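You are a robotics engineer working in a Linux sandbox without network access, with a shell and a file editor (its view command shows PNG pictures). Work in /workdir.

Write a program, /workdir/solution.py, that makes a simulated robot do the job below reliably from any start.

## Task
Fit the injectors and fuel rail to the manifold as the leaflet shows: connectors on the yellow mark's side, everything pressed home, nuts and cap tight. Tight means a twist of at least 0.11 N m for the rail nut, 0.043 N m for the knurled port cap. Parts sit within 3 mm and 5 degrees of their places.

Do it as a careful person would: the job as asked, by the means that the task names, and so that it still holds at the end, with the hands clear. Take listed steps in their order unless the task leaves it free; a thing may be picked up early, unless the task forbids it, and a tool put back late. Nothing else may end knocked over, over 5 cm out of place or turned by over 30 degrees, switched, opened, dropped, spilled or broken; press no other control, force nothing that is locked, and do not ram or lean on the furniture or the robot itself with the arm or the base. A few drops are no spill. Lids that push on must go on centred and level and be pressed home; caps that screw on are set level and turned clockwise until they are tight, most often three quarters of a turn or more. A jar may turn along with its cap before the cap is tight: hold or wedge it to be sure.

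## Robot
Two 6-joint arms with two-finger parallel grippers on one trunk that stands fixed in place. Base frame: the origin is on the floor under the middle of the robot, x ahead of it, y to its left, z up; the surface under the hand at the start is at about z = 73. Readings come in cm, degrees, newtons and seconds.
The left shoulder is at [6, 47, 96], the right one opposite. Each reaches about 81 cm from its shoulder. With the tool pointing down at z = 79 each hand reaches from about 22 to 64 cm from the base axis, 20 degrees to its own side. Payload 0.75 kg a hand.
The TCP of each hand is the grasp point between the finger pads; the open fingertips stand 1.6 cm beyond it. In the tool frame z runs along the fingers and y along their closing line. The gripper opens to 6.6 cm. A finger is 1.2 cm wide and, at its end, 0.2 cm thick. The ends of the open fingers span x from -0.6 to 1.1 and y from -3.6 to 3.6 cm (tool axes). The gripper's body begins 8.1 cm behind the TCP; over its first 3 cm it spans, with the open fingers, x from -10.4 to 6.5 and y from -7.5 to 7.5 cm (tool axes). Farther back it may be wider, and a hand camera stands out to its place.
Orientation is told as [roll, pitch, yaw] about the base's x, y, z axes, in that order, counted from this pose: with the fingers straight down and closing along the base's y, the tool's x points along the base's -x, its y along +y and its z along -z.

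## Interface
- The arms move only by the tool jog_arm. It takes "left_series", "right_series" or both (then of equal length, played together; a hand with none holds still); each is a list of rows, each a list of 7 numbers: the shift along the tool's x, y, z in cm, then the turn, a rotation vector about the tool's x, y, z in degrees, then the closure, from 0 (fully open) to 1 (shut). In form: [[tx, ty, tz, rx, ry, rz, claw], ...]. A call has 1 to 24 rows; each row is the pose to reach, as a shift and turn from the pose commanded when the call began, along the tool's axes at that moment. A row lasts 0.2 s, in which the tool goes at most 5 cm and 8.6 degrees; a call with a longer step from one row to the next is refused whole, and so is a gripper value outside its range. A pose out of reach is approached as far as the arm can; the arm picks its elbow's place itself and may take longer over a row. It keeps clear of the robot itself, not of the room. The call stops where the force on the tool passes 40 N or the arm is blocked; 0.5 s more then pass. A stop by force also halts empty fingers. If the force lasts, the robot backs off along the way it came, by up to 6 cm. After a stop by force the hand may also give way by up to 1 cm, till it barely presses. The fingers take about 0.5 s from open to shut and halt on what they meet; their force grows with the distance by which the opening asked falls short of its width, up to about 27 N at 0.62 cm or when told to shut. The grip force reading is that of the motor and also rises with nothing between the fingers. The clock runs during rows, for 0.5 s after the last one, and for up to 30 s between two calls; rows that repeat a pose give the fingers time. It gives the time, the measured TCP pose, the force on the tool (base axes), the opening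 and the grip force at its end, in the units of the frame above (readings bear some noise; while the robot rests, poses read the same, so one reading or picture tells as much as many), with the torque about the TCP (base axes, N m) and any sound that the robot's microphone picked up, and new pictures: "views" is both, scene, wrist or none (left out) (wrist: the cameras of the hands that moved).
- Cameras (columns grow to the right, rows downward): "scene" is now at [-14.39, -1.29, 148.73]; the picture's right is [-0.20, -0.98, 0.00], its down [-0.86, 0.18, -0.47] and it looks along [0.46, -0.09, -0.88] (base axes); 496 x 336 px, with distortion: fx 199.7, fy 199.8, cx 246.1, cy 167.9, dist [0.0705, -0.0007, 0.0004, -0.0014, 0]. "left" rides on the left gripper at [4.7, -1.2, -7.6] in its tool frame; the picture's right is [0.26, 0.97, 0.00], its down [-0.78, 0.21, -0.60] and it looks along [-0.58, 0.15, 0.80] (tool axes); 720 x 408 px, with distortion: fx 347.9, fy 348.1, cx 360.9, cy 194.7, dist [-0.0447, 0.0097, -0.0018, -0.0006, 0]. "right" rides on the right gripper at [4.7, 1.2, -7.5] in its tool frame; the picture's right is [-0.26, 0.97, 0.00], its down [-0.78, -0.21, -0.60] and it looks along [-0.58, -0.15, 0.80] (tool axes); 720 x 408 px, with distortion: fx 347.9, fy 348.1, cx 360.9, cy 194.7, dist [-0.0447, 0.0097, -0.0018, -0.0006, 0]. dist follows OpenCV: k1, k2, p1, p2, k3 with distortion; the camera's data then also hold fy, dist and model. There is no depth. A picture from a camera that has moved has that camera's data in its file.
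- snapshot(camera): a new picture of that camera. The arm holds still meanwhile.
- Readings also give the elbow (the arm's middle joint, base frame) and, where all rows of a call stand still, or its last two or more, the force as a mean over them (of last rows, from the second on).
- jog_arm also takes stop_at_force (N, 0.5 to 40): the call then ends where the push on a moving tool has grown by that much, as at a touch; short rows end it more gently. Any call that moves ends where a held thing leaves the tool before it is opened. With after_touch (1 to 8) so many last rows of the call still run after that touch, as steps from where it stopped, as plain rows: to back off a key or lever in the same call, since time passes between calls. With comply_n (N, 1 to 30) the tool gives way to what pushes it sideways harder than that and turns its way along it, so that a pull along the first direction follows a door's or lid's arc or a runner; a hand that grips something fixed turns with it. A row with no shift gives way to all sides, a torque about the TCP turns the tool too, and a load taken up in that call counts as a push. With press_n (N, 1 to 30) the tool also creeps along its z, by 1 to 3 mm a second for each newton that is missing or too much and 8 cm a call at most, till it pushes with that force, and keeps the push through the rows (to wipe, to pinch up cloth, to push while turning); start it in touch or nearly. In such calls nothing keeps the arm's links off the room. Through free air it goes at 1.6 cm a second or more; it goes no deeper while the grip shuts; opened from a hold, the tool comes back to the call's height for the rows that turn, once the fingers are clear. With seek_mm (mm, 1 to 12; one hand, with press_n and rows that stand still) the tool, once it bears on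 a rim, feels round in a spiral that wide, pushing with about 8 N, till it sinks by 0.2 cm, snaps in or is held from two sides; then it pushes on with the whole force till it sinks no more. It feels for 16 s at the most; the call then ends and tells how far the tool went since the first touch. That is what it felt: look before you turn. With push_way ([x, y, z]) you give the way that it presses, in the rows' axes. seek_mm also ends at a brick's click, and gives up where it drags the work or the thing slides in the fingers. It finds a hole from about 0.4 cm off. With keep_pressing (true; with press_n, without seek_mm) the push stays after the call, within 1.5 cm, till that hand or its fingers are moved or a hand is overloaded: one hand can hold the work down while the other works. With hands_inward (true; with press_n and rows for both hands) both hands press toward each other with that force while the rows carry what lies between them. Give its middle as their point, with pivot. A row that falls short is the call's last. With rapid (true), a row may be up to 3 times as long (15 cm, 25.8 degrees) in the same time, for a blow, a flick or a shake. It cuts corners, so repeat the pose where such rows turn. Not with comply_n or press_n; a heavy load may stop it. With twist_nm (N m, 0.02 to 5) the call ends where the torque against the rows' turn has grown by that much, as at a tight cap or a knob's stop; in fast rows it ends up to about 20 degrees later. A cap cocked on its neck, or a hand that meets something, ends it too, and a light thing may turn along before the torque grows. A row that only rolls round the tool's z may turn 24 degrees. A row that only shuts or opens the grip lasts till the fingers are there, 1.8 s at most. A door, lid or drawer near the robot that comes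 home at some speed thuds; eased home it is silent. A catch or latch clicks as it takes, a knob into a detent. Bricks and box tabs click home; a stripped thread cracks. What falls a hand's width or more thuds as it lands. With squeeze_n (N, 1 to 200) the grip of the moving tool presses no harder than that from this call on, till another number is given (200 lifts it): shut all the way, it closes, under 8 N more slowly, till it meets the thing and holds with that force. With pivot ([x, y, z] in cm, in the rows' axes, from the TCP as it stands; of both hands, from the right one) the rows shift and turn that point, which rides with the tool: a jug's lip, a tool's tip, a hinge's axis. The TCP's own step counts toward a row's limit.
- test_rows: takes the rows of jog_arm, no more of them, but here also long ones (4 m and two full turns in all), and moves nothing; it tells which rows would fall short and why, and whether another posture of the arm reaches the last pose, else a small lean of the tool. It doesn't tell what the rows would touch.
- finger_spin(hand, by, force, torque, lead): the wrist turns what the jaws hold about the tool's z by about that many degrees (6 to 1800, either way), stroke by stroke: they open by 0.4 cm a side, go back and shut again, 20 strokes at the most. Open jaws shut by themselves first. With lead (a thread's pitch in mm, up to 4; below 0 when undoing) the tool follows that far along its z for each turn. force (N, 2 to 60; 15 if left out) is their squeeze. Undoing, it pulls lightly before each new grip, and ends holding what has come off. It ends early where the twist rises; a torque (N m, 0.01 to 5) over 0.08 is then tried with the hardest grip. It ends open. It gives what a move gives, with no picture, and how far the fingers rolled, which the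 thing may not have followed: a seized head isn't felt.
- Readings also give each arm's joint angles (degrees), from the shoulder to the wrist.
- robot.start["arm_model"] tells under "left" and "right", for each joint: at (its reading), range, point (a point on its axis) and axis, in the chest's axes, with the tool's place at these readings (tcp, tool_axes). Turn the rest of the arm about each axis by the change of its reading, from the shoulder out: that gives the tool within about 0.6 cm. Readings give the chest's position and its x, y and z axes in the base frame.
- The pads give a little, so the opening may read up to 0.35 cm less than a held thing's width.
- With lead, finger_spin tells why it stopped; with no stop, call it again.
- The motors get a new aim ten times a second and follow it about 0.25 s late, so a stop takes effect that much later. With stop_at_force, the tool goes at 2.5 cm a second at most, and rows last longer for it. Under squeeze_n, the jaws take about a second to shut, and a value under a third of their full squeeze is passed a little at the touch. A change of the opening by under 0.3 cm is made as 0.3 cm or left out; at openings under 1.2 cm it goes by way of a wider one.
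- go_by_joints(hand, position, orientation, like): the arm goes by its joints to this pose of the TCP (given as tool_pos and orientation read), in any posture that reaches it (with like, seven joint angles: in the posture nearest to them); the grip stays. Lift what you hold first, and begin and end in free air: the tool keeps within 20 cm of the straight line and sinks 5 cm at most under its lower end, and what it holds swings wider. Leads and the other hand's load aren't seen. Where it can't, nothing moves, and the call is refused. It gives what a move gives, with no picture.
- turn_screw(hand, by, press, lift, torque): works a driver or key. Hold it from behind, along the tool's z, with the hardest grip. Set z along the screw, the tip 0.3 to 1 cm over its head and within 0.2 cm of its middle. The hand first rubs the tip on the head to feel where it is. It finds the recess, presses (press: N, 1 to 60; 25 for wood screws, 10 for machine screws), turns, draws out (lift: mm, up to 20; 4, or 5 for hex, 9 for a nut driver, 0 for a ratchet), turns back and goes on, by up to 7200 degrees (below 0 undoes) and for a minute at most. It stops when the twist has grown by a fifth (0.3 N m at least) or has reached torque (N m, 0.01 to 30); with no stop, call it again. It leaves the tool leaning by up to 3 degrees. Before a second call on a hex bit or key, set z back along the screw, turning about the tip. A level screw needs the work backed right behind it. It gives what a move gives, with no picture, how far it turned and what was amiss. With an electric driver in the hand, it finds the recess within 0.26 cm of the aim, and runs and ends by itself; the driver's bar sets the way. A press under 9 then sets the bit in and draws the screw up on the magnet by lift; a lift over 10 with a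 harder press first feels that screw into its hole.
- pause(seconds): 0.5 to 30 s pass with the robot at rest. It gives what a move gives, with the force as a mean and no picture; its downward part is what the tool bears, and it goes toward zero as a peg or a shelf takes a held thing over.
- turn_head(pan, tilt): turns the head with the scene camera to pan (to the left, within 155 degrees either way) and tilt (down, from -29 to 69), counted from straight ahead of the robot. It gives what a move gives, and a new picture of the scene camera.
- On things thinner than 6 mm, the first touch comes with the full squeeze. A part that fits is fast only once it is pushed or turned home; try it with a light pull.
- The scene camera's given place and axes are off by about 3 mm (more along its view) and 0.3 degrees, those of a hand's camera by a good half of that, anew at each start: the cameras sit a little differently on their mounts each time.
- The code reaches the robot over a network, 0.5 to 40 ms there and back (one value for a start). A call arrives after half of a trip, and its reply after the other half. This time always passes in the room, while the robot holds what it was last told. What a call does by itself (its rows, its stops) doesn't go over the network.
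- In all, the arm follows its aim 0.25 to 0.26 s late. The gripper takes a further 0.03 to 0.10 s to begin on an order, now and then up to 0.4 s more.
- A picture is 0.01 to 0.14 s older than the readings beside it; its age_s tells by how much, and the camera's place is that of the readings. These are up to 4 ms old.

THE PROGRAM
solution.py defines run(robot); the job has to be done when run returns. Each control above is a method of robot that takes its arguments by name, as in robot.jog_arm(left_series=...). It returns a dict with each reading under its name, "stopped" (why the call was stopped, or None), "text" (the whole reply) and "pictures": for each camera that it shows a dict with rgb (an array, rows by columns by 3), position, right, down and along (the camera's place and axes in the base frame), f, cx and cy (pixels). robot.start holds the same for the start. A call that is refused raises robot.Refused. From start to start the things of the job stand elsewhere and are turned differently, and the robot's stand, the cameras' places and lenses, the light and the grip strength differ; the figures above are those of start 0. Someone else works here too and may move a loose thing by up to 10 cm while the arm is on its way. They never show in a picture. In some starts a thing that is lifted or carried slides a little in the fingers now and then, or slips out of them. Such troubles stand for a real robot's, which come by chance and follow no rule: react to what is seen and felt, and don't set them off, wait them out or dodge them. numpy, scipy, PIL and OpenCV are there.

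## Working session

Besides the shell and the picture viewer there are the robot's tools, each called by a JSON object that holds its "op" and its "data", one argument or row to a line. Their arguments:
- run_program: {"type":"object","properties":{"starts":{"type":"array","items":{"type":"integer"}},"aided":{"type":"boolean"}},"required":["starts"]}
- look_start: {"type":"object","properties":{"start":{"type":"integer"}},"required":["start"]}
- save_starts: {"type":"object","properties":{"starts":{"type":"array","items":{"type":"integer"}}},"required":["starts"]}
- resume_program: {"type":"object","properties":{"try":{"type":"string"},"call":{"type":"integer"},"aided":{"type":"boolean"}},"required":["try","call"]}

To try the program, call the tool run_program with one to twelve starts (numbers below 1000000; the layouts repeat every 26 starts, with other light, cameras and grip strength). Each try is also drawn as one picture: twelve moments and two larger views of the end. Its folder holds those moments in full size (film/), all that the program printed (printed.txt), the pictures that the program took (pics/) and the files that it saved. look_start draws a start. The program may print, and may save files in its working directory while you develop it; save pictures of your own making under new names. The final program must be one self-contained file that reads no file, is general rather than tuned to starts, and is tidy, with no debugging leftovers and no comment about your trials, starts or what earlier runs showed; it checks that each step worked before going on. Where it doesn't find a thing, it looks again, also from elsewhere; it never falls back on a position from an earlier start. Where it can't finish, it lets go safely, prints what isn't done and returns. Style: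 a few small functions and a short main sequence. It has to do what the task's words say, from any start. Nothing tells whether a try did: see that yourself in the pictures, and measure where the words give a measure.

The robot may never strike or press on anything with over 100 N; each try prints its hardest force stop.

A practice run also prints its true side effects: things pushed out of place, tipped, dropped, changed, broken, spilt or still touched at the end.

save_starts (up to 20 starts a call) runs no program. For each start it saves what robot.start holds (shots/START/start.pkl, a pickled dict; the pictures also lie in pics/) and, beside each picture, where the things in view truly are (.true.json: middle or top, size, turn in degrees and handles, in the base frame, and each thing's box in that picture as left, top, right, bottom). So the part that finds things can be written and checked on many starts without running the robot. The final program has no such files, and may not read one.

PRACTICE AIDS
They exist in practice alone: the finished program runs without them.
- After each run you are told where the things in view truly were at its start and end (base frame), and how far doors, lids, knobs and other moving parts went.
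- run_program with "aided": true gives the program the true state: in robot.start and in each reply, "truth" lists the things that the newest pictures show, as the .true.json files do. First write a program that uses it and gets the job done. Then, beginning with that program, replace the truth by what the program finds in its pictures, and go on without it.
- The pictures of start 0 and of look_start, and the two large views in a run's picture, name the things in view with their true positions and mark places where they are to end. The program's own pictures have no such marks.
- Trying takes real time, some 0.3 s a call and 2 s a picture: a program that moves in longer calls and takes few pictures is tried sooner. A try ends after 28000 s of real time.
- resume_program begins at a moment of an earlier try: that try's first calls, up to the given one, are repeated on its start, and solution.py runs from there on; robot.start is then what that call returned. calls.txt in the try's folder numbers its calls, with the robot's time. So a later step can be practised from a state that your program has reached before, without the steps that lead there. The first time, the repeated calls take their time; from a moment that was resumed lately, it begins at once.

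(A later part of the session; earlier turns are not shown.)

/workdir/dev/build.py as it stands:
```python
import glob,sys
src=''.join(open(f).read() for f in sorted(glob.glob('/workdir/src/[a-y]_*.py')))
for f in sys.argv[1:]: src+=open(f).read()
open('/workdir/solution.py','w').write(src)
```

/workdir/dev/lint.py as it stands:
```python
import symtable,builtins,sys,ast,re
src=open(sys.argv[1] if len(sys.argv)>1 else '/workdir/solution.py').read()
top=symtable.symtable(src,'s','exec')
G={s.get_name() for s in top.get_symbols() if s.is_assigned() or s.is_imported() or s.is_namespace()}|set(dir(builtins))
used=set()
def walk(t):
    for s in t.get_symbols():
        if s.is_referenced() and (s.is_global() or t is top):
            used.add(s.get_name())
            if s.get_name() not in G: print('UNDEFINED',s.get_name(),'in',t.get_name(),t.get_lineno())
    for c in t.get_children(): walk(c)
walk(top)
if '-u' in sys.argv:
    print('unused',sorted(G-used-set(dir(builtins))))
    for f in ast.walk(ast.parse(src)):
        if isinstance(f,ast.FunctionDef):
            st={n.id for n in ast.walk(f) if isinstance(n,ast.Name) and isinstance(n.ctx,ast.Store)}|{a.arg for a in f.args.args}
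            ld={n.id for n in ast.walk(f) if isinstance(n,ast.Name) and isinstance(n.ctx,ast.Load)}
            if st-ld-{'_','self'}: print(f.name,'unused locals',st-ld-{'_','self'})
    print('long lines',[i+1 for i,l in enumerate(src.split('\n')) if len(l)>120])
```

```bash
cd /workdir; cat src/e_arm.py src/i_steps.py
```

```text
# ---------------------------------------------------------------- an arm with its hand and camera

LIMITS = np.array([(-120, 120), (-95, 68), (24, 170), (-135, 135), (10, 122), (-172, 172)])
PLAY = np.array([0.12, 0.9, 0.35, 0.15, 0.2, 0.15])      # how far each joint trails its aim
STIFFNESS = np.array([1, 4, 3.3, 0.45, 1.2, 0.2])      # N m for each degree
UPPER_ARM, FOREARM, HAND = at(5.955, 0, 30), at(0, 0, 30), at(0, 0, 19.98)
WIDE = 6.6
TOUCH = 11      # an upward force that the joints' friction does not explain


def finger_hulls(opening):
    """Convex pieces of the two fingers, as the hand's camera sees them."""
    blade = [(0.87, 0.04, 1.78), (-0.12, 0, 1.66), (-2.54, 0.67, -5), (2.07, 2.95, -4.5), (-2.54, 3.5, -5),
             (2.4, 0.6, -4.5)]
    hump = [(x, y, z) for x, z in ((3.2, -4.9), (3.5, -5.7), (3, -6.7), (0, -7), (0, -5)) for y in (0.6, 3)]
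    return [np.add(piece, (0, opening / 2, 0)) * (1, side, 1) for piece in (blade, hump) for side in (1, -1)]


def finger_shape(opening):
    s = Shape(0.15)
    for a, b, c, d in (blade[:4] for blade in finger_hulls(opening)[:2]):
        for start, end in ((a, b), (b, b + 0.7 * (c - b)), (a, a + 0.6 * (d - a))):
            s.line(start, end)
    return s


@lru_cache
def hand_balls(opening):
    """Balls that fill the hand, with a margin that grows away from the fingertips: their middles and radii."""
    balls = []
    for back in (0.1, 0.4, 0.7, 1.1, 1.6, 2.2, 3, 4, 5.2, 6.4, 7.6):
        k = min(back, 5.7)
        r = 0.08 + 0.18 * k
        for x, side in product(np.linspace(-0.06 - 0.23 * k, 0.81 + 0.13 * k, 3), (1, -1)):
            balls.append((x, side * (opening / 2 + r + 0.06 * k), TIP_Z - back, r + 0.06 * k))
    balls += [(x, y, -8.9, 2.1) for x, y in product((-1, 0.6), np.linspace(-6.5, 6.5, 8))]      # the fingers' bar
    balls += [(x, y, -11.3, 3) for x, y in product((-9.4, -7, -4, -1), (-1, 1))]       # the motor and its bracket
    balls += [(x, y, -8.2, 2) for x, y in product((3, 5.4), (-1.2, 1.2))]       # the camera
    balls += [(0, 0, z, 5) for z in (-15.5, -18, -21)]      # the wrist
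    return np.array(balls)[:, :3], np.array(balls)[:, 3]


class Arm:
    def __init__(self, robot, side, things, sounds):
        self.robot, self.side, self.things, self.sounds = robot, side, things, sounds
        self.sign = 1 if side == "left" else -1
        self.shoulder = np.array([6, 47 * self.sign, 96.0])
        self.errors = np.zeros(18)      # of the joints' zeros, the shoulder's place and the tool's
        self.sightings = []
        self.opening, self.is_shut, self.held, self.grip = WIDE, False, None, EYE
        self.read(robot.start)
        self.aim = self.read_pose
        self.camera = View(robot.start["pictures"][side])      # in the tool's frame
        self.camera.pose = inv(self.read_pose) @ self.camera.pose
        self.camera.free = self.camera.without(finger_hulls(WIDE), EYE)
        self.mount = self.camera.pose

    # ------------------------------------------------ kinematics

    def forward(self, q, errors=np.zeros(18)):
        a = np.moveaxis(q + errors[:6], -1, 0)
        return (at(self.shoulder) @ twist(errors[6:12]) @ rz(a[0]) @ ry(a[1]) @ UPPER_ARM @ ry(a[2]) @ FOREARM
                @ rz(a[3]) @ ry(a[4]) @ rz(a[5]) @ HAND @ twist(errors[12:]))

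    def backward(self, T, errors=np.zeros(18)):
        """Joint angles for a pose; where it is out of reach, the elbow comes out straight."""
        T = inv(at(self.shoulder) @ twist(errors[6:12])) @ T @ inv(HAND @ twist(errors[12:]))
        x, y, z = np.moveaxis(T[..., :3, 3], -1, 0)
        upper, crook, fore = np.hypot(5.955, 30), np.arctan2(5.955, 30), FOREARM[2, 3]
        bend = np.arccos(np.clip((x * x + y * y + z * z - upper ** 2 - fore ** 2) / (2 * upper * fore), -1, 1))
        rise = np.arctan2(np.hypot(x, y), z) - np.arctan2(fore * np.sin(bend), upper + fore * np.cos(bend))
        q = [np.degrees(a) for a in (np.arctan2(y, x), rise - crook, bend + crook)]
        M = ry(-q[1] - q[2]) @ rz(-q[0]) @ T
        q += [np.degrees(np.arctan2(M[..., 1, 2], M[..., 0, 2])), tilt_of(M),
              np.degrees(np.arctan2(M[..., 2, 1], -M[..., 2, 0]))]
        return np.stack(q, -1) - errors[:6]

    def joints(self, T):
        return self.backward(T, self.errors)

    def margin(self, T):
        """Degrees left to the nearest joint limit; negative if the pose cannot be taken."""
        q = self.joints(T)
        return np.minimum(q - LIMITS[:, 0], LIMITS[:, 1] - q).min(-1)

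    @property
    def pose(self):
        return self.forward(self.q, self.errors)

    def room(self, poses, opening=None, skip=(), cap=3.0):
        """The gap that the hand, with what it holds, has at each pose."""
        points, radii = hand_balls(round(self.opening if opening is None else opening, 1))
        if self.held and self.held not in skip:
            load = carry(inv(self.grip), self.held.shape.probes)
            points, radii = np.r_[points, load], np.r_[radii, np.zeros(len(load))]
        things = [t for t in self.things if t is not self.held and t not in skip]
        return clearance(things, carry(poses, points), radii, cap)

    # ------------------------------------------------ moves

    def read(self, reply):
        self.reply = reply
        roll, pitch, yaw = reply[self.side + "_orientation"]
        self.read_pose = at(reply[self.side + "_tool_pos"]) @ rz(yaw) @ ry(pitch) @ rx(roll) @ DOWN
        self.q = self.backward(self.read_pose)
        self.width = reply[self.side + "_grip_width"]
        self.force, self.torque = np.array([reply[self.side + "_contact_force"], reply[self.side + "_wrist_torque"]])
        self.sounds += [line for line in reply["text"].splitlines() if line.startswith("heard")]

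    def send(self, aims, **options):
        """One call that takes the commanded pose through these aims."""
        claw = 1.0 if self.is_shut else 1 - self.opening / WIDE
        steps = inv(self.aim) @ aims
        rows = np.c_[steps[:, :3, 3], rotation_of(steps), np.full(len(aims), claw)]
        self.read(self.robot.jog_arm(**{self.side + "_series": rows.tolist()}, **options))
        self.aim = self.read_pose if self.reply["stopped"] else aims[-1]
        if self.held:
            self.held.pose = self.pose @ inv(self.grip)
            if self.width < 0.55 * self.opening:
                lost, self.held = self.held, None
                raise Trouble(f"the {lost.kind.name} slipped from the fingers")

    def nudge(self, *shifts, **options):
        """Shift the commanded pose, row by row, without turning it."""
        self.send(at(np.array(shifts)) @ self.aim, **options)

    def follow(self, path, pace=3.5, **options):
        """Take the joints along a dense path, with each aim a little ahead to make up for friction."""
        aims, changes = [self.backward(self.aim)], np.diff(np.r_[[self.q], path], axis=0)
        lead = aims[0] - self.q
        for q, change in zip(path, changes):
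            lead = np.clip(lead + 12 * PLAY * change, -PLAY, PLAY)
            aims.append(q + lead)
        poses = self.forward(np.array(aims))
        steps = inv(poses[:-1]) @ poses[1:]
        effort = np.cumsum(np.maximum(np.linalg.norm(steps[:, :3, 3], axis=1) / pace,
                                      np.linalg.norm(rotation_of(steps), axis=1) / min(7.5, 4 * pace)))
        marks = np.linspace(0, effort[-1], int(effort[-1]) + 2)[1:]
        aims = np.array([np.interp(marks, np.r_[0, effort], joint) for joint in np.transpose(aims)]).T
        for part in np.array_split(self.forward(aims), (len(aims) + 23) // 24):
            self.send(part, **options)
            if self.reply["stopped"] and "twist_nm" in options:
                return
            if self.reply["stopped"]:
                raise Trouble(f"the {self.side} arm was stopped: {self.reply['stopped']}")
        self.aim = self.forward(aims[-1] + 0.5 * (np.abs(lead) == PLAY) * (self.q - path[-1]))

    def slide(self, T, pace=1.5, **options):
        """Move the tool in a straight line."""
        start, share = self.pose, np.linspace(0, 1, 21)[1:, None]
        way = np.r_[rotation_of(T @ inv(start)), T[:3, 3] - start[:3, 3]]
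        path = twist(share * way, start[:3, 3]) @ start
        if self.margin(path).min() < min(self.margin(start), 0) - 6:
            raise Trouble(f"the {self.side} arm cannot reach that far")
        self.follow(self.joints(path), pace, **options)

    def settle(self, T, within=0.07):
        """Come down to the pose again and again, each joint from one side, till the readings agree with it.

        Where the hand bears on something, it stays just above that.
        """
        if apart(self.pose[:3, 3], T[:3, 3]) > 0.9 or np.abs(self.joints(T) - self.q).max() > 3:
            self.slide(T)
        trail = []  # dbg
        for gain in (0.9, 0.5, 0.4, 0.3, 0.3):
            goal = self.joints(T)
            side = np.where(self.joints(lifted(-1, T)) > goal - 0.03, 1, -1)
            back = side * (2 * PLAY + (0.3, 0.7, 0.4, 0.3, 0.3, 0.2))
            self.send(self.forward(goal + side * PLAY - np.outer((1, 1, 0.4, 0), back)))
            miss = (self.pose - T)[:3, 3]
            trail.append(-self.force[2] if self.force[2] > TOUCH else np.linalg.norm(miss * (1, 1, 0.5)))  # dbg
            if np.linalg.norm(miss) > 1.3:
                raise Trouble(f"the {self.side} hand is held up")
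            if self.force[2] > TOUCH or self.reply["stopped"]:
                T = lifted(miss[2] + 0.1, T)
                continue
            self.aim = at(gain * miss) @ self.aim
            if np.linalg.norm(miss * (1, 1, 0.5)) < within:
                break
        note("settle" if trail[-1] < 2 * within and min(trail) > 0 else "UNSETTLED", np.array(trail))

    def springiness(self, point):
        """How far each joint gives for each newton that pushes up at this point."""
        moved = carry(self.forward(self.q + 0.01 * np.eye(6), self.errors) @ inv(self.pose), point) - point
        return np.degrees(moved[:, 2]) / STIFFNESS

    def push(self, point, force, give):
        """Push straight down at a point of the hand or its load, which may sink by give, or till something snaps.

        Gives the lowest height that the tool has reached.
        """
        start, aim, idle = self.pose, self.backward(self.aim), np.clip(self.force[2], 2, 6)
        spring, wanted, sounds, lowest = self.springiness(point), 0, len(self.sounds), start[2, 3]
        trail = []  # dbg
        for _ in range(12):
            wanted += min(4, force + idle - self.force[2])
            sunk = np.clip(start[2, 3] - self.pose[2, 3] + 0.15, 0, give)
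            level = aim + self.joints(lifted(-sunk, start)) - self.joints(start)
            self.send(self.forward(np.tile(level - wanted * spring, (3, 1))))
            trail.append((round(self.force[2] - idle), start[2, 3] - self.pose[2, 3]))  # dbg
            lowest = min(lowest, self.pose[2, 3])
            is_hard = self.force[2] - idle > force - 1 or np.linalg.norm(self.force) > 35
            if is_hard or self.reply["stopped"] or len(self.sounds) > sounds or lowest < start[2, 3] - give - 0.5:
                break
        note("push", idle, *np.array(trail).T, (self.pose - start)[:2, 3], self.force)
        if not self.reply["stopped"]:
            self.send(self.forward(level - np.outer((0.6, 0.2, 0), wanted * spring)))
        return lowest

    def pull(self):
        """Pull the held thing straight up, harder and harder, till it is heard to come away."""
        height, aim, spring = self.pose[2, 3], self.backward(self.aim), self.springiness(self.held.middle)
        sounds = len(self.sounds)
        for force in range(8, 50, 3):
            self.send(self.forward(np.tile(aim + force * spring, (3, 1))))
            note("pull", force, self.pose[2, 3] - height, self.force, self.width)
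            if len(self.sounds) > sounds:
                return
            if self.pose[2, 3] > height + 0.9 or np.linalg.norm(self.force) > 35:
                break
        self.send(self.forward(aim + np.outer((0.5, 0), force * spring)))
        raise Trouble(f"the {self.held.kind.name} does not come away")

    def route(self, T, opening):
        """A path of the joints to a pose, lifted over whatever is in the way; only its ends come close to things."""
        goal, ends, routes = self.joints(T), np.array([self.pose, T]), []
        at_ends = self.room(ends, opening)
        for bend, up, down in sorted(product((0, 1), range(6), range(6)), key=sum):
            lift = 7 * np.array([0, -1, bend, 0, 0, 0])
            stops = [self.q, self.q + up * lift, goal + down * lift, goal]
            path = np.concatenate([np.linspace(a, b, int(np.abs(b - a).max() / 1.5) + 2)[1:]
                                   for a, b in zip(stops, stops[1:])])
            poses = self.forward(path, self.errors)
            need = (at_ends + 0.15 * apart(poses[:, None, :3, 3], ends[:, :3, 3])).min(1, initial=2.5) - 0.2
            spare = (self.room(poses, opening) - need) / np.maximum(need - 0.3, 0.1)
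            if spare.min() > 0:
                return path
            routes.append((path, spare.min()))
        path, spare = max(routes, key=score_of)
        note("travel room", spare, at_ends)
        if spare < -1:
            raise Trouble(f"the {self.side} arm has no free way")
        return path

    def travel(self, T, opening=None):
        """Rise clear of things, then go to a pose by the joints."""
        opening = opening or self.opening
        rises = lifted(np.arange(0, 13, 1.5), self.pose)
        rises = rises[:max(1, np.argmin(np.r_[self.margin(rises) > -3, False]))]
        k = self.room(rises, max(self.opening, opening), cap=1.5).round(2).argmax()
        if k:
            self.slide(rises[k])
        path, self.opening = self.route(T, opening), opening
        self.follow(path, 2.5 if self.held else 3.5)
        if apart(self.pose[:3, 3], T[:3, 3]) > 3:
            raise Trouble(f"the {self.side} arm fell short of its goal")

    def swing(self, centre, angle, rise=0.0, **options):
        """Turn the tool about the upright line through a point."""
        share = np.linspace(0, 1, 25)[1:, None]
        self.follow(self.joints(twist(share * (0, 0, angle, 0, 0, rise), centre) @ self.pose), 2, **options)

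    def fingers(self, opening, squeeze=200):
        """Open to this width, or with 0 shut with this force."""
        self.opening, self.is_shut = opening or self.opening, not opening
        self.send(np.array([self.aim] * 4), squeeze_n=squeeze)
        self.opening = opening or self.width

    def effort(self, poses, opening, skip=()):
        """How awkward it is to work at each tool pose; infinite if it cannot be done."""
        cost = np.full(poses.shape[:-2], np.inf)
        good = poses[..., 2, 2] < -0.5
        T = poses[good]
        margin = np.min([self.margin(T), self.margin(lifted(3, T)), self.margin(T @ at(0, 0, -5))], 0)
        room = np.where(margin > 0, 0.4, -1)
        for back in (0, 4):
            left = room > -0.5
            if left.any():
                room[left] = np.minimum(room[left], self.room(T[left] @ at(0, 0, -back), opening, skip, 0.4))
        cramped = np.select([room < -0.5, room < -0.15], [np.inf, 6]) + 8 * (0.4 - room) ** 2
        strain = np.clip(1 - margin / 20, 0, 1)
        cost[good] = strain ** 2 + 2 * strain ** 8 + cramped
        return cost

    def stroke_effort(self, poses, opening, skip, count):
        """The worst effort on the way from each pose through the next count poses, which go round in a circle."""
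        cost = self.effort(poses, opening, skip)
        if count:
            q = self.joints(poses)
            cost += (np.abs(np.roll(q, -1, -3) - q).max(-1) / 45) ** 4
        return np.max([np.roll(cost, -k, -2) for k in range(count + 1)], 0)

    def park(self):
        self.travel(at(27, 55 * self.sign, 103) @ DOWN, WIDE)

    # ------------------------------------------------ looking

    def snap(self):
        """A picture by the hand's camera, once the arm has come to rest."""
        self.read(self.robot.pause(seconds=0.5))
        view = View(self.robot.snapshot(camera=self.side)["pictures"][self.side])
        view.pose = self.pose @ self.mount
        view.free = view.without(finger_hulls(self.width), self.pose)
        view.q = self.q
        return view

    def views_from(self, T):
        """A picture from this pose, or none if the hand does not get there."""
        try:
            self.travel(T, WIDE)
        except Trouble as trouble:
            note("no view", trouble)
            return []
        return [self.snap()]

    def viewpoints(self, point, distance, least_room=2.5):
        """Tool poses from which the camera has the point in clear sight, just past the fingertips."""
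        lean, aside, roll = grid((-20, 0, 18, 35, 50), (-20, 0, 20), range(-180, 180, 45))
        toward = point - self.shoulder
        poses = rz(np.degrees(np.arctan2(toward[1], toward[0]))) @ ry(-lean) @ rx(aside) @ DOWN @ rz(roll)
        eye = self.mount[:3, 3]
        poses = at(point) @ poses @ at(-eye - distance * unit((PAD_X, 0, 3.0) - eye))
        eyes = carry(poses, eye)
        poses = poses[(self.margin(poses) > 8) & (unit(eyes - point)[:, 2] > 0.55)]
        if len(poses):
            poses = poses[self.room(poses, WIDE, cap=least_room + 1) > least_room]
        return poses

    def fit_mount(self, views):
        """Find how the camera truly sits on the hand, from where it shows the open fingers."""
        for view in views:
            view.pose, view.free = self.mount, np.ones_like(view.free)
        fingers, _ = fit_edges(views, finger_shape(WIDE), EYE, (0.17, 0.17), self.mount[:3, 3],
                               reaches=(24, 16, 10, 6, 4, 3))
        self.mount = inv(fingers) @ self.mount

    def sight(self, view, manifold):
        """Learn the arm's errors from where a picture shows the manifold."""
        T, tool, known = manifold.pose, self.forward(view.q, self.errors)[:3, 3], len(self.sightings)
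        view.pose = self.forward(view.q, self.errors) @ self.mount
        if known < 4:
            turns = np.r_[[(0, 0, 0)], grid(*[np.linspace(-8, 8, 21)] * 3).T] / (1 if known < 2 else 2)
            poses = at(tool) @ turn(turns) @ at(-tool) @ T
            T = poses[edge_scores(view, manifold.shape, poses).argmax()]
        T, match = fit_edges([view], manifold.shape, T, (2, 0.7), tool, reaches=(12, 8, 5, 3, 3))
        points = view.outline(manifold.shape, T)[0]
        if match < 0.5 or len(points) < 200:
            return
        points = points[RANDOM.permutation(len(points))[:20]]
        self.sightings.append((view.q, carry(manifold.pose @ inv(T), points), unit(carry(inv(view.pose), points))))
        q, points, rays = map(np.array, zip(*self.sightings))
        doubt = np.repeat((1, 4, 0.5, 1.5, 0.1, 0.15), 3)

        def misfit(errors):
            seen = unit(carry(inv(self.forward(q, errors) @ self.mount), points))
            return np.r_[(seen - rays).ravel() / 0.005, errors / doubt]

        self.errors = least_squares(misfit, self.errors, loss="soft_l1").x


# ---------------------------------------------------------------- the steps of the leaflet

@dataclass
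class Step:
    kind: Kind
    seats: np.ndarray       # in the manifold's frame
    entry: float            # the height over the seat at which the part meets it
    caught: float           # the height below which it has surely found its way in
    depth: float            # the height to which it goes without force
    place: Callable
    fasten: Callable = None


RAIL_SEAT = at(0, 0, [8.8])
STEPS = (
    Step(SEAL, lifted(3.77, PORTS), 0.56, 0.75, 0.46, insert, press_seal),
    Step(INJECTOR, lifted(3.1, PORTS), 1.75, 1.05, 0.45, insert, press_injector),
    Step(SPACER, lifted(POST_TOP, STUDS), STUD_TOP - POST_TOP, 3.8, 0.3, insert),
    Step(RAIL, RAIL_SEAT, 1.65, 1.1, 0.4, insert, press_rail),
    Step(NUT, RAIL_SEAT @ lifted(RAIL_TOP, STUDS), 1.15, 1.0, 0.66, start_thread,
         partial(screw_down, pitch=0.125, torque=0.13)),
    Step(REGULATOR, RAIL_SEAT @ at(0, -RAIL_END, RAIL_TOP), 1.3, 0.85, 0.5, insert, snap_in),
    Step(CAP, RAIL_SEAT @ at(0, RAIL_END, 3.7), 1.0, 0.8, 0.3, start_thread,
         partial(screw_down, pitch=0.1, torque=0.05)),
)


def recover(bench, step, seat):
    """After trouble: empty the hand, and find out what became of the part."""
    free_hand(bench)
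    if bench.work:
        bench.work.setbacks += 1
        if apart(bench.work.pose[:2, 3], seat[:2, 3]) < 2:
            with suppress(Trouble):
                check_seat(bench, step, bench.work, seat)


def fit(bench, step, seat):
    """Put a part on its seat, unless it is there already, and fasten it."""
    if not (bench.work and bench.work.fitted):
        bench.sounds.clear()
        step.place(bench, step, seat)
    if step.fasten:
        step.fasten(bench, step, bench.work, seat)
    check_seat(bench, step, bench.work, seat)
    if step.kind is INJECTOR and abs(yaw_of(inv(seat) @ bench.work.pose)) > 3.5:
        raise Trouble("the injector has turned as it went home")
    bench.work.pose = seat
    note("DONE", step.kind.name, tell(bench.work))


def clear_the_way(bench, step, seat):
    """Move those parts for a late step that the fitted rail would put out of reach."""
    rail = Thing(RAIL, bench.manifold.pose @ RAIL_SEAT[0], True)
    for thing in bench.all(step.kind):
        if thing is bench.work or is_cramped(bench.arms, thing, rail):
            bench.work = thing
            thing = bench.work = bench.seek(step.kind, thing.middle)
        if is_cramped(bench.arms, thing, rail):
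            move = take(bench, thing, seat, by_table=True)
            lay(move.arm, move.target)


def persist(bench, action, step, seat):
    """Carry out an action, picking up again after trouble; tells whether it worked."""
    bench.work = None
    for attempt in range(10):
        try:
            if attempt:
                recover(bench, step, seat)
            action(bench, step, seat)
            return True
        except (Trouble, bench.robot.Refused) as trouble:
            print(f"Trouble: {trouble}")
            note("TROUBLE", trouble)
    return False


def assemble(bench):
    bench.survey()
    for step in STEPS[4:]:
        persist(bench, clear_the_way, step, bench.manifold.pose @ step.seats[0])
    for step in STEPS:
        for seat in sorted(bench.manifold.pose @ step.seats, key=lambda T: abs(T[1, 3])):
            if not persist(bench, fit, step, seat):
                return
            yield step.kind.name


def leave(bench):
    """Put down what is still held, and take the hand away."""
    for _ in range(3):
        with suppress(Trouble, bench.robot.Refused):
            free_hand(bench)
            return bench.busy.park()


def run(robot):
    bench, undone = Bench(robot), [step.kind.name for step in STEPS for _ in step.seats]
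    try:
        for name in assemble(bench):
            undone.remove(name)
    except (Trouble, robot.Refused) as trouble:
        print(f"Trouble: {trouble}")
    if bench.busy:
        leave(bench)
    print("Not fitted: " + ", ".join(undone) if undone else "All parts are fitted.")
```

```bash
cd /workdir; cat src/a_geometry.py src/f_bench.py; cat dev/go.sh dev/devtail.py dev/final.py
```

```text
"""Fit seals, injectors, spacers, rail, nuts, regulator and cap to the manifold.

Lengths are in cm and angles in degrees. A pose is a 4 x 4 matrix, and most helpers take
whole stacks of them. Every part is found by fitting a model of it to the pictures.
"""
from contextlib import suppress
from dataclasses import dataclass
from functools import cached_property, lru_cache, partial
from itertools import islice, product
from typing import Callable

import cv2
import numpy as np
from scipy.optimize import least_squares
from scipy.spatial.transform import Rotation

TABLE = 73.0
UP = np.array([0.0, 0.0, 1.0])
EYE = np.eye(4)
RANDOM = np.random.default_rng(0)


class Trouble(Exception):
    """A step did not work out."""


# ---------------------------------------------------------------- poses

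def unit(v):
    return v / np.linalg.norm(v, axis=-1, keepdims=True)


def at(*place):
    """A shift, given as x, y, z or as one array of points."""
    p = np.asarray(place[0], float) if len(place) == 1 else np.stack(np.broadcast_arrays(*place), -1)
    T = np.tile(EYE, p.shape[:-1] + (1, 1))
    T[..., :3, 3] = p
    return T


def lifted(height, T):
    return at(0, 0, height) @ T


def turn(vector):
    """A turn, given as a rotation vector."""
    vector = np.asarray(vector, float)
    T = at(np.zeros(vector.shape))
    R = Rotation.from_rotvec(vector.reshape(-1, 3), degrees=True).as_matrix()
    T[..., :3, :3] = R.reshape(vector.shape + (3,))
    return T


def rx(angle):
    return turn(np.multiply.outer(angle, (1, 0, 0)))


def ry(angle):
    return turn(np.multiply.outer(angle, (0, 1, 0)))


def rz(angle):
    return turn(np.multiply.outer(angle, (0, 0, 1)))


def inv(T):
    return np.linalg.inv(T)


def carry(T, points):
    return np.asarray(points, float) @ np.swapaxes(T[..., :3, :3], -1, -2) + \
        (T[..., None, :3, 3] if np.ndim(points) > 1 else T[..., :3, 3])


def twist(x, pivot=(0, 0, 0)):
    """A turn by x[:3] about the pivot, then a shift by x[3:]."""
    return at(pivot + x[..., 3:]) @ turn(x[..., :3]) @ at(np.negative(pivot))


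def rotation_of(T):
    return Rotation.from_matrix(T[..., :3, :3]).as_rotvec(degrees=True)


def yaw_of(T):
    return np.degrees(np.arctan2(T[..., 1, 0], T[..., 0, 0]))


def tilt_of(T):
    return np.degrees(np.arccos(np.clip(T[..., 2, 2], -1, 1)))


def apart(a, b):
    return np.linalg.norm(np.subtract(a, b), axis=-1)


def score_of(fit):
    return fit[1]


def grid(*axes):
    """All combinations of the given values, one column for each."""
    return np.array(list(product(*axes)), float).T


DOWN = ry(180)
SPINS = rz(np.arange(0, -360, -15))


# ---------------------------------------------------------------- getting to know the bench

class Bench:
    """The robot, its arms and all that it knows to be on the table."""

    def __init__(self, robot):
        self.robot, self.things, self.sounds = robot, [base_plate()], []
        self.arms = [Arm(robot, side, self.things, self.sounds) for side in ("left", "right")]
        self.table = None       # the bounds of the table top
        self.busy = None        # the arm that is over the table
        self.work = None        # the part that is being fitted

    def all(self, kind):
        return [thing for thing in self.things if thing.kind is kind]

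    def others(self, thing):
        return [other for other in self.things if other is not thing]

    @property
    def manifold(self):
        return self.all(MANIFOLD)[0]

    @property
    def has_snapped(self):
        """Whether the part that is being fitted was heard to snap home, and not to pop out since."""
        heard = " ".join(self.sounds)
        return heard.rfind("snap") > heard.rfind("pop")

    def inset(self, points):
        """How far each point lies inside the table's edge."""
        return np.minimum(points[..., :2] - self.table[0], self.table[1] - points[..., :2]).min(-1)

    def use(self, arm):
        """Only one arm is over the table at a time."""
        if self.busy not in (None, arm):
            self.busy.park()
        self.busy = arm
        return arm

    def overview(self):
        """Find the big things with the head's camera."""
        for arm in self.arms:
            arm.park()
        for pan, tilt in ((0, 50), (-12, 44), (12, 56)):
            views = [View(self.robot.turn_head(pan=pan, tilt=tilt)["pictures"]["scene"])]
            T, match = find_manifold(views)
            if match > 0.56:
                self.things.append(Thing(MANIFOLD, T, True))
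                self.things.append(Thing(LEAFLET, find_leaflet(views, self.manifold), True))
                note("overview", T[:3, 3], match, self.things[-1].pose[:3, 3])
                self.table = find_table(views[0])
                return
        raise Trouble("the manifold was not found")

    def calibrate(self, arm):
        """Look at the manifold in many postures, to learn where the hand truly is."""
        self.use(arm)
        targets = carry(self.manifold.pose, grid((2,), (0, 6 * arm.sign), (4,)).T)
        postures = arm.joints(np.concatenate([arm.viewpoints(target, 30, 6) for target in targets]))
        q = postures * (1, 1, 1, 1.5, 1.5, 0.7)
        novelty, views = 1000 - apart(q, np.median(q, 0)), []
        for _ in range(18):
            k = novelty.argmax()
            novelty = np.minimum(novelty, apart(q, q[k]))
            for view in arm.views_from(arm.forward(postures[k], arm.errors)):
                if not views:
                    arm.fit_mount([arm.snap()])
                arm.sight(view, self.manifold)
                views.append(view)
            if len(arm.sightings) == 9:
                break
        else:
            raise Trouble(f"the {arm.side} camera does not make out the manifold")
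        note(arm.side, len(views), arm.errors[:12])
        for view in views:
            view.pose = arm.forward(view.q, arm.errors) @ arm.mount
        return views

    def scan(self, arm):
        """Pictures that show this arm's half of the table twice over."""
        self.use(arm)
        cells = grid(np.arange(23, 78, 3), np.arange(0, 62, 3) * arm.sign, (TABLE + 1,)).T
        cells = cells[(apart(cells[:, :2], arm.shoulder[:2]) < 78) & (self.inset(cells) > -4)]
        cells = RANDOM.permutation(cells[clearance(self.things, cells[:, None], np.zeros(1)) > 0.5])
        poses = np.concatenate([arm.viewpoints(cell, 34) for cell in cells[::9]])
        eyes = carry(poses, arm.mount[None, :3, 3])
        sights = arm.camera.sees(carry(inv(poses), cells)) & (apart(cells, eyes) < 50) & (unit(eyes - cells) @ UP > 0.5)
        views, counts = [], np.zeros(len(cells))
        for _ in range(12):
            gains = sights @ np.select([counts == 0, counts == 1], [1, 0.4])
            k = gains.argmax()
            if gains[k] < 5:
                break
            for view in arm.views_from(poses[k]):
                views.append(view)
                counts += sights[k] & ~hidden(cells, view.eye, self.things)
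            sights[apart(poses[:, :3, 3], poses[k, :3, 3]) < 6] = False
        return views

    def survey(self):
        self.overview()
        views = [view for arm in self.arms for view in self.calibrate(arm) + self.scan(arm)]
        for kind in LOOSE:
            find(kind, views, self.things)

    def look(self, point, distance, thing=None, count=2):
        """Close pictures of a point, and of the thing there, from different sides and by the nearest arm."""
        for arm in sorted(self.arms, key=lambda a: apart(a.shoulder, point) - 12 * (a is self.busy)):
            poses = arm.viewpoints(point, distance)
            eyes = carry(poses, arm.mount[:3, 3])
            clear = np.array([not hidden(point[None], eye, self.others(thing), 0.4)[0] for eye in eyes], bool)
            if clear.sum() > 3 or len(poses) > 20:
                break
        else:
            return self.look(point, distance + 5, thing, count) if distance < 40 else []
        self.use(arm)
        rays, views = unit(eyes - point), []
        cost = 100 * (1 - rays[:, 2]) + 200 * ~clear
        if thing:
            cost -= 300 * arm.camera.sees(carry(inv(poses) @ thing.pose, thing.shape.probes)).mean(1)
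        for _ in range(count):
            k = (cost + 0.3 * np.abs(arm.joints(poses) - arm.q).max(1)).argmin()
            views += arm.views_from(poses[k])
            cost += 300 * np.maximum(0.6 - apart(rays, rays[k]), 0)
        return views

    def inspect(self, thing):
        """Look closely at a loose thing to learn its pose; tells whether it is there."""
        kind, fits = thing.kind, []
        views = self.look(thing.middle, 14 + 0.5 * kind.size, thing)
        while len(fits) < 3 and all(score < 0.3 for _, score in fits):
            fits.append(locate(kind, views, carry(thing.pose, kind.patch.mean(0)), self.others(thing)))
        T, score = max(fits, key=score_of)
        if score > 0.19:
            T = thing.pose = orient_cap(views, T, self.others(thing)) if kind is CAP else T
        note("inspect", kind.name, np.array([f[1] for f in fits]), T[:3, 3], tilt_of(T), tell(thing))
        return score > 0.19

    def seek(self, kind, near):
        """A loose thing of this kind; one that is not where it was is sought nearby, then all over the table."""
        views, mistakes = [], []
        for _ in range(5):
            if all(thing.fitted for thing in self.all(kind)):
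                views = views or [view for arm in self.arms for view in self.scan(arm)]
                find(kind, views, self.things, mistakes[1:])
            loose = [thing for thing in self.all(kind) if not thing.fitted]
            if not loose:
                break
            thing = min(loose, key=lambda t: (t.setbacks, t is not self.work, apart(t.middle, near)))
            if self.inspect(thing):
                return thing
            self.things.remove(thing)
            find(kind, self.look(np.r_[thing.middle[:2], TABLE + 1], 30, count=3), self.things, mistakes)
            mistakes.append(thing)
        raise Trouble(f"no loose {kind.name} was found")
#!/bin/bash
# go.sh [run call [steps]]
cd /workdir; python3 dev/build.py dev/devtail.py
if [ -n "$3" ]; then echo "STATE['steps']=$3" >> solution.py; fi
python3 -m py_compile solution.py; python3 dev/lint.py
if [ -n "$1" ]; then ls /workdir/runs/$1*/ck_$2.pkl | tee dev/resume.txt; fi


import pickle, time, traceback, os, json
np.set_printoptions(precision=2, suppress=True, linewidth=200)
cv2.setNumThreads(1)
CALLS, CROPS, TRUTH, STATE = [0], [], [], dict(pages=0)
NOTES, OUT = open('notes.txt', 'w'), open('out.pkl', 'wb')
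def note(*a):
    a = [round(float(x), 2) if isinstance(x, (float, np.floating)) else x for x in a]
    NOTES.write(' '.join(map(str, [f"[{CALLS[0]}]", *a])) + '\n'); NOTES.flush()
class Spy:
    def __init__(s, robot): s._r = robot; s.start = robot.start; s.Refused = robot.Refused
    def __getattr__(s, name):
        f = getattr(s._r, name)
        def call(**kw):
            try: rep = f(**kw)
            finally: CALLS[0] += 1
            extra = [l for l in rep['text'].split('\n') if not l.startswith(('left_', 'right_', 'chest', 'head', 'clock', 'truth', 'taken')) and 'joints allow' not in l and 'stops so far' not in l]
            pickle.dump(('log', (CALLS[0], name, kw, {k: v for k, v in rep.items() if k not in ('pictures', 'text') and (k != 'truth' or name == 'snapshot')}, extra)), OUT)
            if (extra or rep.get('stopped')) and 'torque grew' not in str(rep.get('stopped')): note('   !', name, ' | '.join(extra).replace('the commanded pose is now the measured one', '')[:300])
            if 'truth' in rep: TRUTH[:] = rep['truth']
            if CALLS[0] > STATE.get('limit', 2600): raise SystemError('call limit')
            return rep
        return call
def tell(thing):
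    c = carry(thing.pose, thing.shape.corners); c = (c.min(0) + c.max(0)) / 2
    ts = [t for t in TRUTH if t['name'].endswith(thing.kind.name)]
    if not ts: return ''
    t = min(ts, key=lambda t: apart(t['centre'], c))
    return f"| true {t['centre'][:2]} z {t['foot_top_z']} tilt {t['tilt']} yaw {t['yaw']:.0f} mine-true {(c - t['centre']).round(1)}"
def peek(arm, thing):
    if not TRUTH: return ''
    arm.snap(); return tell(thing)
def feel(arm, start, home):
    r = arm.reply; D = arm.pose @ inv(start)
    return f"({yaw_of(D):.0f} w{arm.width:.2f} M{np.array(r[arm.side + '_wrist_torque'])[2]:.2f} d{apart(carry(D, home[:3, 3])[:2], home[:2, 3]):.2f}{'*' if r['stopped'] else ''})"
def crop(v, P, cm, items, label, size=200):
    u = v.project(np.array(P, float)[None])[0]; scale = size / 2 / (cm * v.focus[0] / apart(P, v.eye))
    M = np.array([[scale, 0, size / 2 - scale * u[0]], [0, scale, size / 2 - scale * u[1]]])
    im = cv2.warpAffine(v.rgb, M, (size, size), flags=cv2.INTER_CUBIC)
    for shape, T, blockers in items:
        for p in v.outline(shape, T, blockers)[1]:
            cv2.circle(im, tuple((16 * (M @ np.r_[p, 1])).astype(int)), 8, (255, 0, 255), -1, cv2.LINE_AA, 4)
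    cv2.putText(im, f'{CALLS[0]} {label}', (2, 11), 0, 0.4, (255, 255, 0), 1, cv2.LINE_AA)
    return im
def keep_crop(view, thing, label):
    CROPS.append(crop(view, thing.middle, min(0.6 * thing.kind.size + 0.8, 9), [(thing.shape, thing.pose, ())], label))
    if len(CROPS) == 45: flush_crops()
def flush_crops():
    if CROPS:
        ims = CROPS + [0 * CROPS[0]] * (-len(CROPS) % 9)
        cv2.imwrite(f"fits{STATE['pages']}.jpg", np.vstack([np.hstack(ims[i:i + 9]) for i in range(0, len(ims), 9)])[..., ::-1], [1, 90])
        STATE['pages'] += 1; CROPS.clear()
_sense_grip = sense_grip
def sense_grip(arm, view):
    r = _sense_grip(arm, view); keep_crop(view, arm.held, 'hand'); return r
_snap = Arm.snap
def snap(self):
    v = _snap(self)
    d = {k: x for k, x in v.__dict__.items() if k not in ('smooth', 'colours')}
    d.update(call=CALLS[0], tool=self.pose, mount=self.mount, width=self.width, side=self.side, grip=self.grip, held=self.held and self.held.kind.name,
             things=[(t.kind.name, t.pose, t.fitted) for t in self.things], truth=list(TRUTH))
    d['rgb'] = cv2.imencode('.jpg', d['rgb'][..., ::-1], [cv2.IMWRITE_JPEG_QUALITY, 93, cv2.IMWRITE_JPEG_SAMPLING_FACTOR, cv2.IMWRITE_JPEG_SAMPLING_FACTOR_444])[1]; d['free'] = cv2.imencode('.png', d['free'])[1]
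    pickle.dump(('view', d), OUT); OUT.flush()
    return v
Arm.snap = snap
KINDS = {k.name: k for k in LOOSE + (MANIFOLD, LEAFLET, base_plate().kind)}
def checkpoint(b, label, **extra):
    things = b.things + [b.work] * (b.work is not None and b.work not in b.things)
    st = dict(call=CALLS[0], things=[dict(t.__dict__, kind=t.kind.name) for t in things], n=len(b.things), busy=b.busy and b.busy.side, extra=extra, sounds=b.sounds, table=b.table,
              work=b.work and things.index(b.work), random=RANDOM.bit_generator.state, count=STATE['count'],
              arms=[dict({k: v for k, v in a.__dict__.items() if k not in ('robot', 'things', 'held', 'reply', 'sounds', 'camera')}, held=a.held and b.things.index(a.held)) for a in b.arms])
    pickle.dump(st, open(f'ck_{CALLS[0]}.pkl', 'wb')); note('CHECKPOINT', label, 'cpu', round(time.process_time()))
def restore(b, robot):
    st = pickle.load(open(open('/workdir/dev/resume.txt').read().strip(), 'rb')); CALLS[0] = st['call']
    b.robot = robot; b.table = st.get('table', st['things'][1]['pose'][:2, 3] + np.array([(-21, -59), (45, 59)])); things = []; b.sounds = st['sounds']; RANDOM.bit_generator.state = st['random']
    for d in st['things']:
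        t = Thing(KINDS[d['kind']], d['pose']); t.__dict__.update(d, kind=t.kind); things.append(t)
    b.arms, b.things, b.work = [], things[:st['n']], st['work'] and things[st['work']]
    for d in st['arms']:
        a = Arm.__new__(Arm); a.__dict__.update(d); a.robot, a.things, a.sounds = robot, b.things, b.sounds
        a.held = d['held'] and b.things[d['held']]; a.read(robot.start); b.arms.append(a)
        a.camera = View(robot._r.snapshot(camera=a.side)['pictures'][a.side]); CALLS[0] += 1; a.camera.pose = a.mount; a.camera.free = a.camera.without(finger_hulls(WIDE), EYE)
    b.busy = next((a for a in b.arms if a.side == st['busy']), None)
    STATE.update(skip=st['count'], work=b.work, trouble=st['extra'].get('trouble'))
_persist, _recover, _run = persist, recover, run
def recover(b, step, seat):
    checkpoint(b, 'trouble', trouble=True); _recover(b, step, seat)
def persist(b, action, step, seat):
    STATE['count'] = STATE.get('count', 0) + 1
    if STATE['count'] < STATE.get('skip', 0): return True
    if STATE['count'] >= STATE.get('skip', 0) + STATE.get('steps', 99): raise SystemError('enough')
    def act(b, step, seat):
        if STATE.pop('trouble', None): b.work = STATE['work']; raise Trouble('resumed')
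        action(b, step, seat)
    if not STATE.get('trouble') and (action is fit or STATE['count'] == 1): checkpoint(b, 'before ' + step.kind.name)
    return _persist(b, act, step, seat)
def run(robot):
    robot = Spy(robot)
    try:
        if robot.start['clock'] > 0:
            Bench.__init__, Bench.survey = restore, lambda b: None
        _run(robot)
    except Exception:
        note(traceback.format_exc()[-1500:]); print(traceback.format_exc()[-300:])
    flush_crops(); OUT.flush()
    note('cpu', time.process_time())
import glob,re
src=''.join(open(f).read() for f in sorted(glob.glob('/workdir/src/[a-y]_*.py')))
lines=[l for l in src.split('\n') if not l.strip().startswith('note(') and not l.endswith('# dbg')]
src='\n'.join(lines)
for old,new in (('''        except Trouble as trouble:
            return []''','''        except Trouble:
            return []'''),):
    assert old in src; src=src.replace(old,new)
assert 'note(' not in src and 'dbg' not in src
open('/workdir/solution.py','w').write(src)
print(len(src.split('\n')),'lines; longest',max(map(len,src.split('\n'))))
```

```bash
cd /workdir; dev/go.sh 044_start18 136 4; echo "STATE['limit']=330" >> solution.py; tail -3 solution.py
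```

```text
/workdir/runs/044_start18/ck_136.pkl
    note('cpu', time.process_time())
STATE['steps']=4
STATE['limit']=330
```

{"op": "resume_program", "data": {
  "try": "044_start18",
  "call": 136,
  "aided": true
}}

```text
start 18: the program ran to its end; ended at 490 s after 195 calls; force stops 0; side effects: w port cap is still touched; picture: runs/046_start18/film.png
truly, at the start (base frame, cm): orange injector seal middle [38.9, 15.6, 73.5], turned -135.0 degrees; orange injector seal middle [46.1, 23.9, 73.5], turned -44.0 degrees; orange injector seal middle [44.6, 30.4, 73.5], turned -112.0 degrees; orange injector seal middle [40.8, 3.6, 73.5], turned -154.0 degrees; rail spacer middle [38.4, 8.7, 74.2], turned -156.0 degrees; rail spacer middle [42.5, -20.5, 74.2], turned -100.0 degrees; red fuel rail middle [34.3, -12.4, 75.3], turned -89.0 degrees; tested injector middle [33.9, 33.4, 73.9], turned 158.0 degrees; tested injector middle [31.2, 12.1, 73.9], turned 9.0 degrees; tested injector middle [31.3, 22.9, 73.9], turned 178.0 degrees; tested injector middle [55.9, 18.0, 74.1], turned 82.0 degrees; rail nut middle [53.5, -26.5, 73.5], turned 79.0 degrees; pressure regulator middle [46.0, 36.5, 75.1], turned -150.0 degrees; knurled port cap middle [60.2, -4.3, 73.8], turned -179.0 degrees; drilled board middle [53.0, 32.5, 74.2], turned -90.0 degrees
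truly, at the end (base frame, cm): orange injector seal middle [38.9, 15.6, 73.5], turned -135.0 degrees; orange injector seal middle [46.1, 23.9, 73.5], turned -44.0 degrees; orange injector seal middle [44.6, 30.4, 73.5], turned -112.0 degrees; orange injector seal middle [40.8, 3.6, 73.5], turned -154.0 degrees; rail spacer middle [38.4, 8.7, 74.2], turned -156.0 degrees; rail spacer middle [42.5, -20.5, 74.2], turned -100.0 degrees; red fuel rail middle [34.3, -12.4, 75.3], turned -89.0 degrees; tested injector middle [33.9, 33.4, 73.9], turned 158.0 degrees; tested injector middle [31.2, 12.1, 73.9], turned 9.0 degrees; tested injector middle [31.3, 22.9, 73.9], turned 178.0 degrees; tested injector middle [55.9, 18.0, 74.1], turned 82.0 degrees; pressure regulator middle [46.0, 36.5, 75.1], turned -150.0 degrees; knurled port cap middle [60.8, -10.0, 73.8], turned 162.0 degrees; leaflet middle [78.2, -6.2, 86.3], turned -91.0 degrees; drilled board middle [53.0, 32.5, 74.2], turned -90.0 degrees
Trouble: there is no way to get hold of the cap
Trouble: there is no way to get hold of the cap
Trouble: there is no way to get hold of the cap
lf.read(self.robot.pause(seconds=0.5))
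              ~~~~~~~~~~~~~~~~^^^^^^^^^^^^^
  File "solution.py", line 2054, in call
    if CALLS[0] > STATE.get('limit', 2600): raise SystemError('call limit')
                                            ^^^^^^^^^^^^^^^^^^^^^^^^^^^^^^^
SystemError: call limit
```

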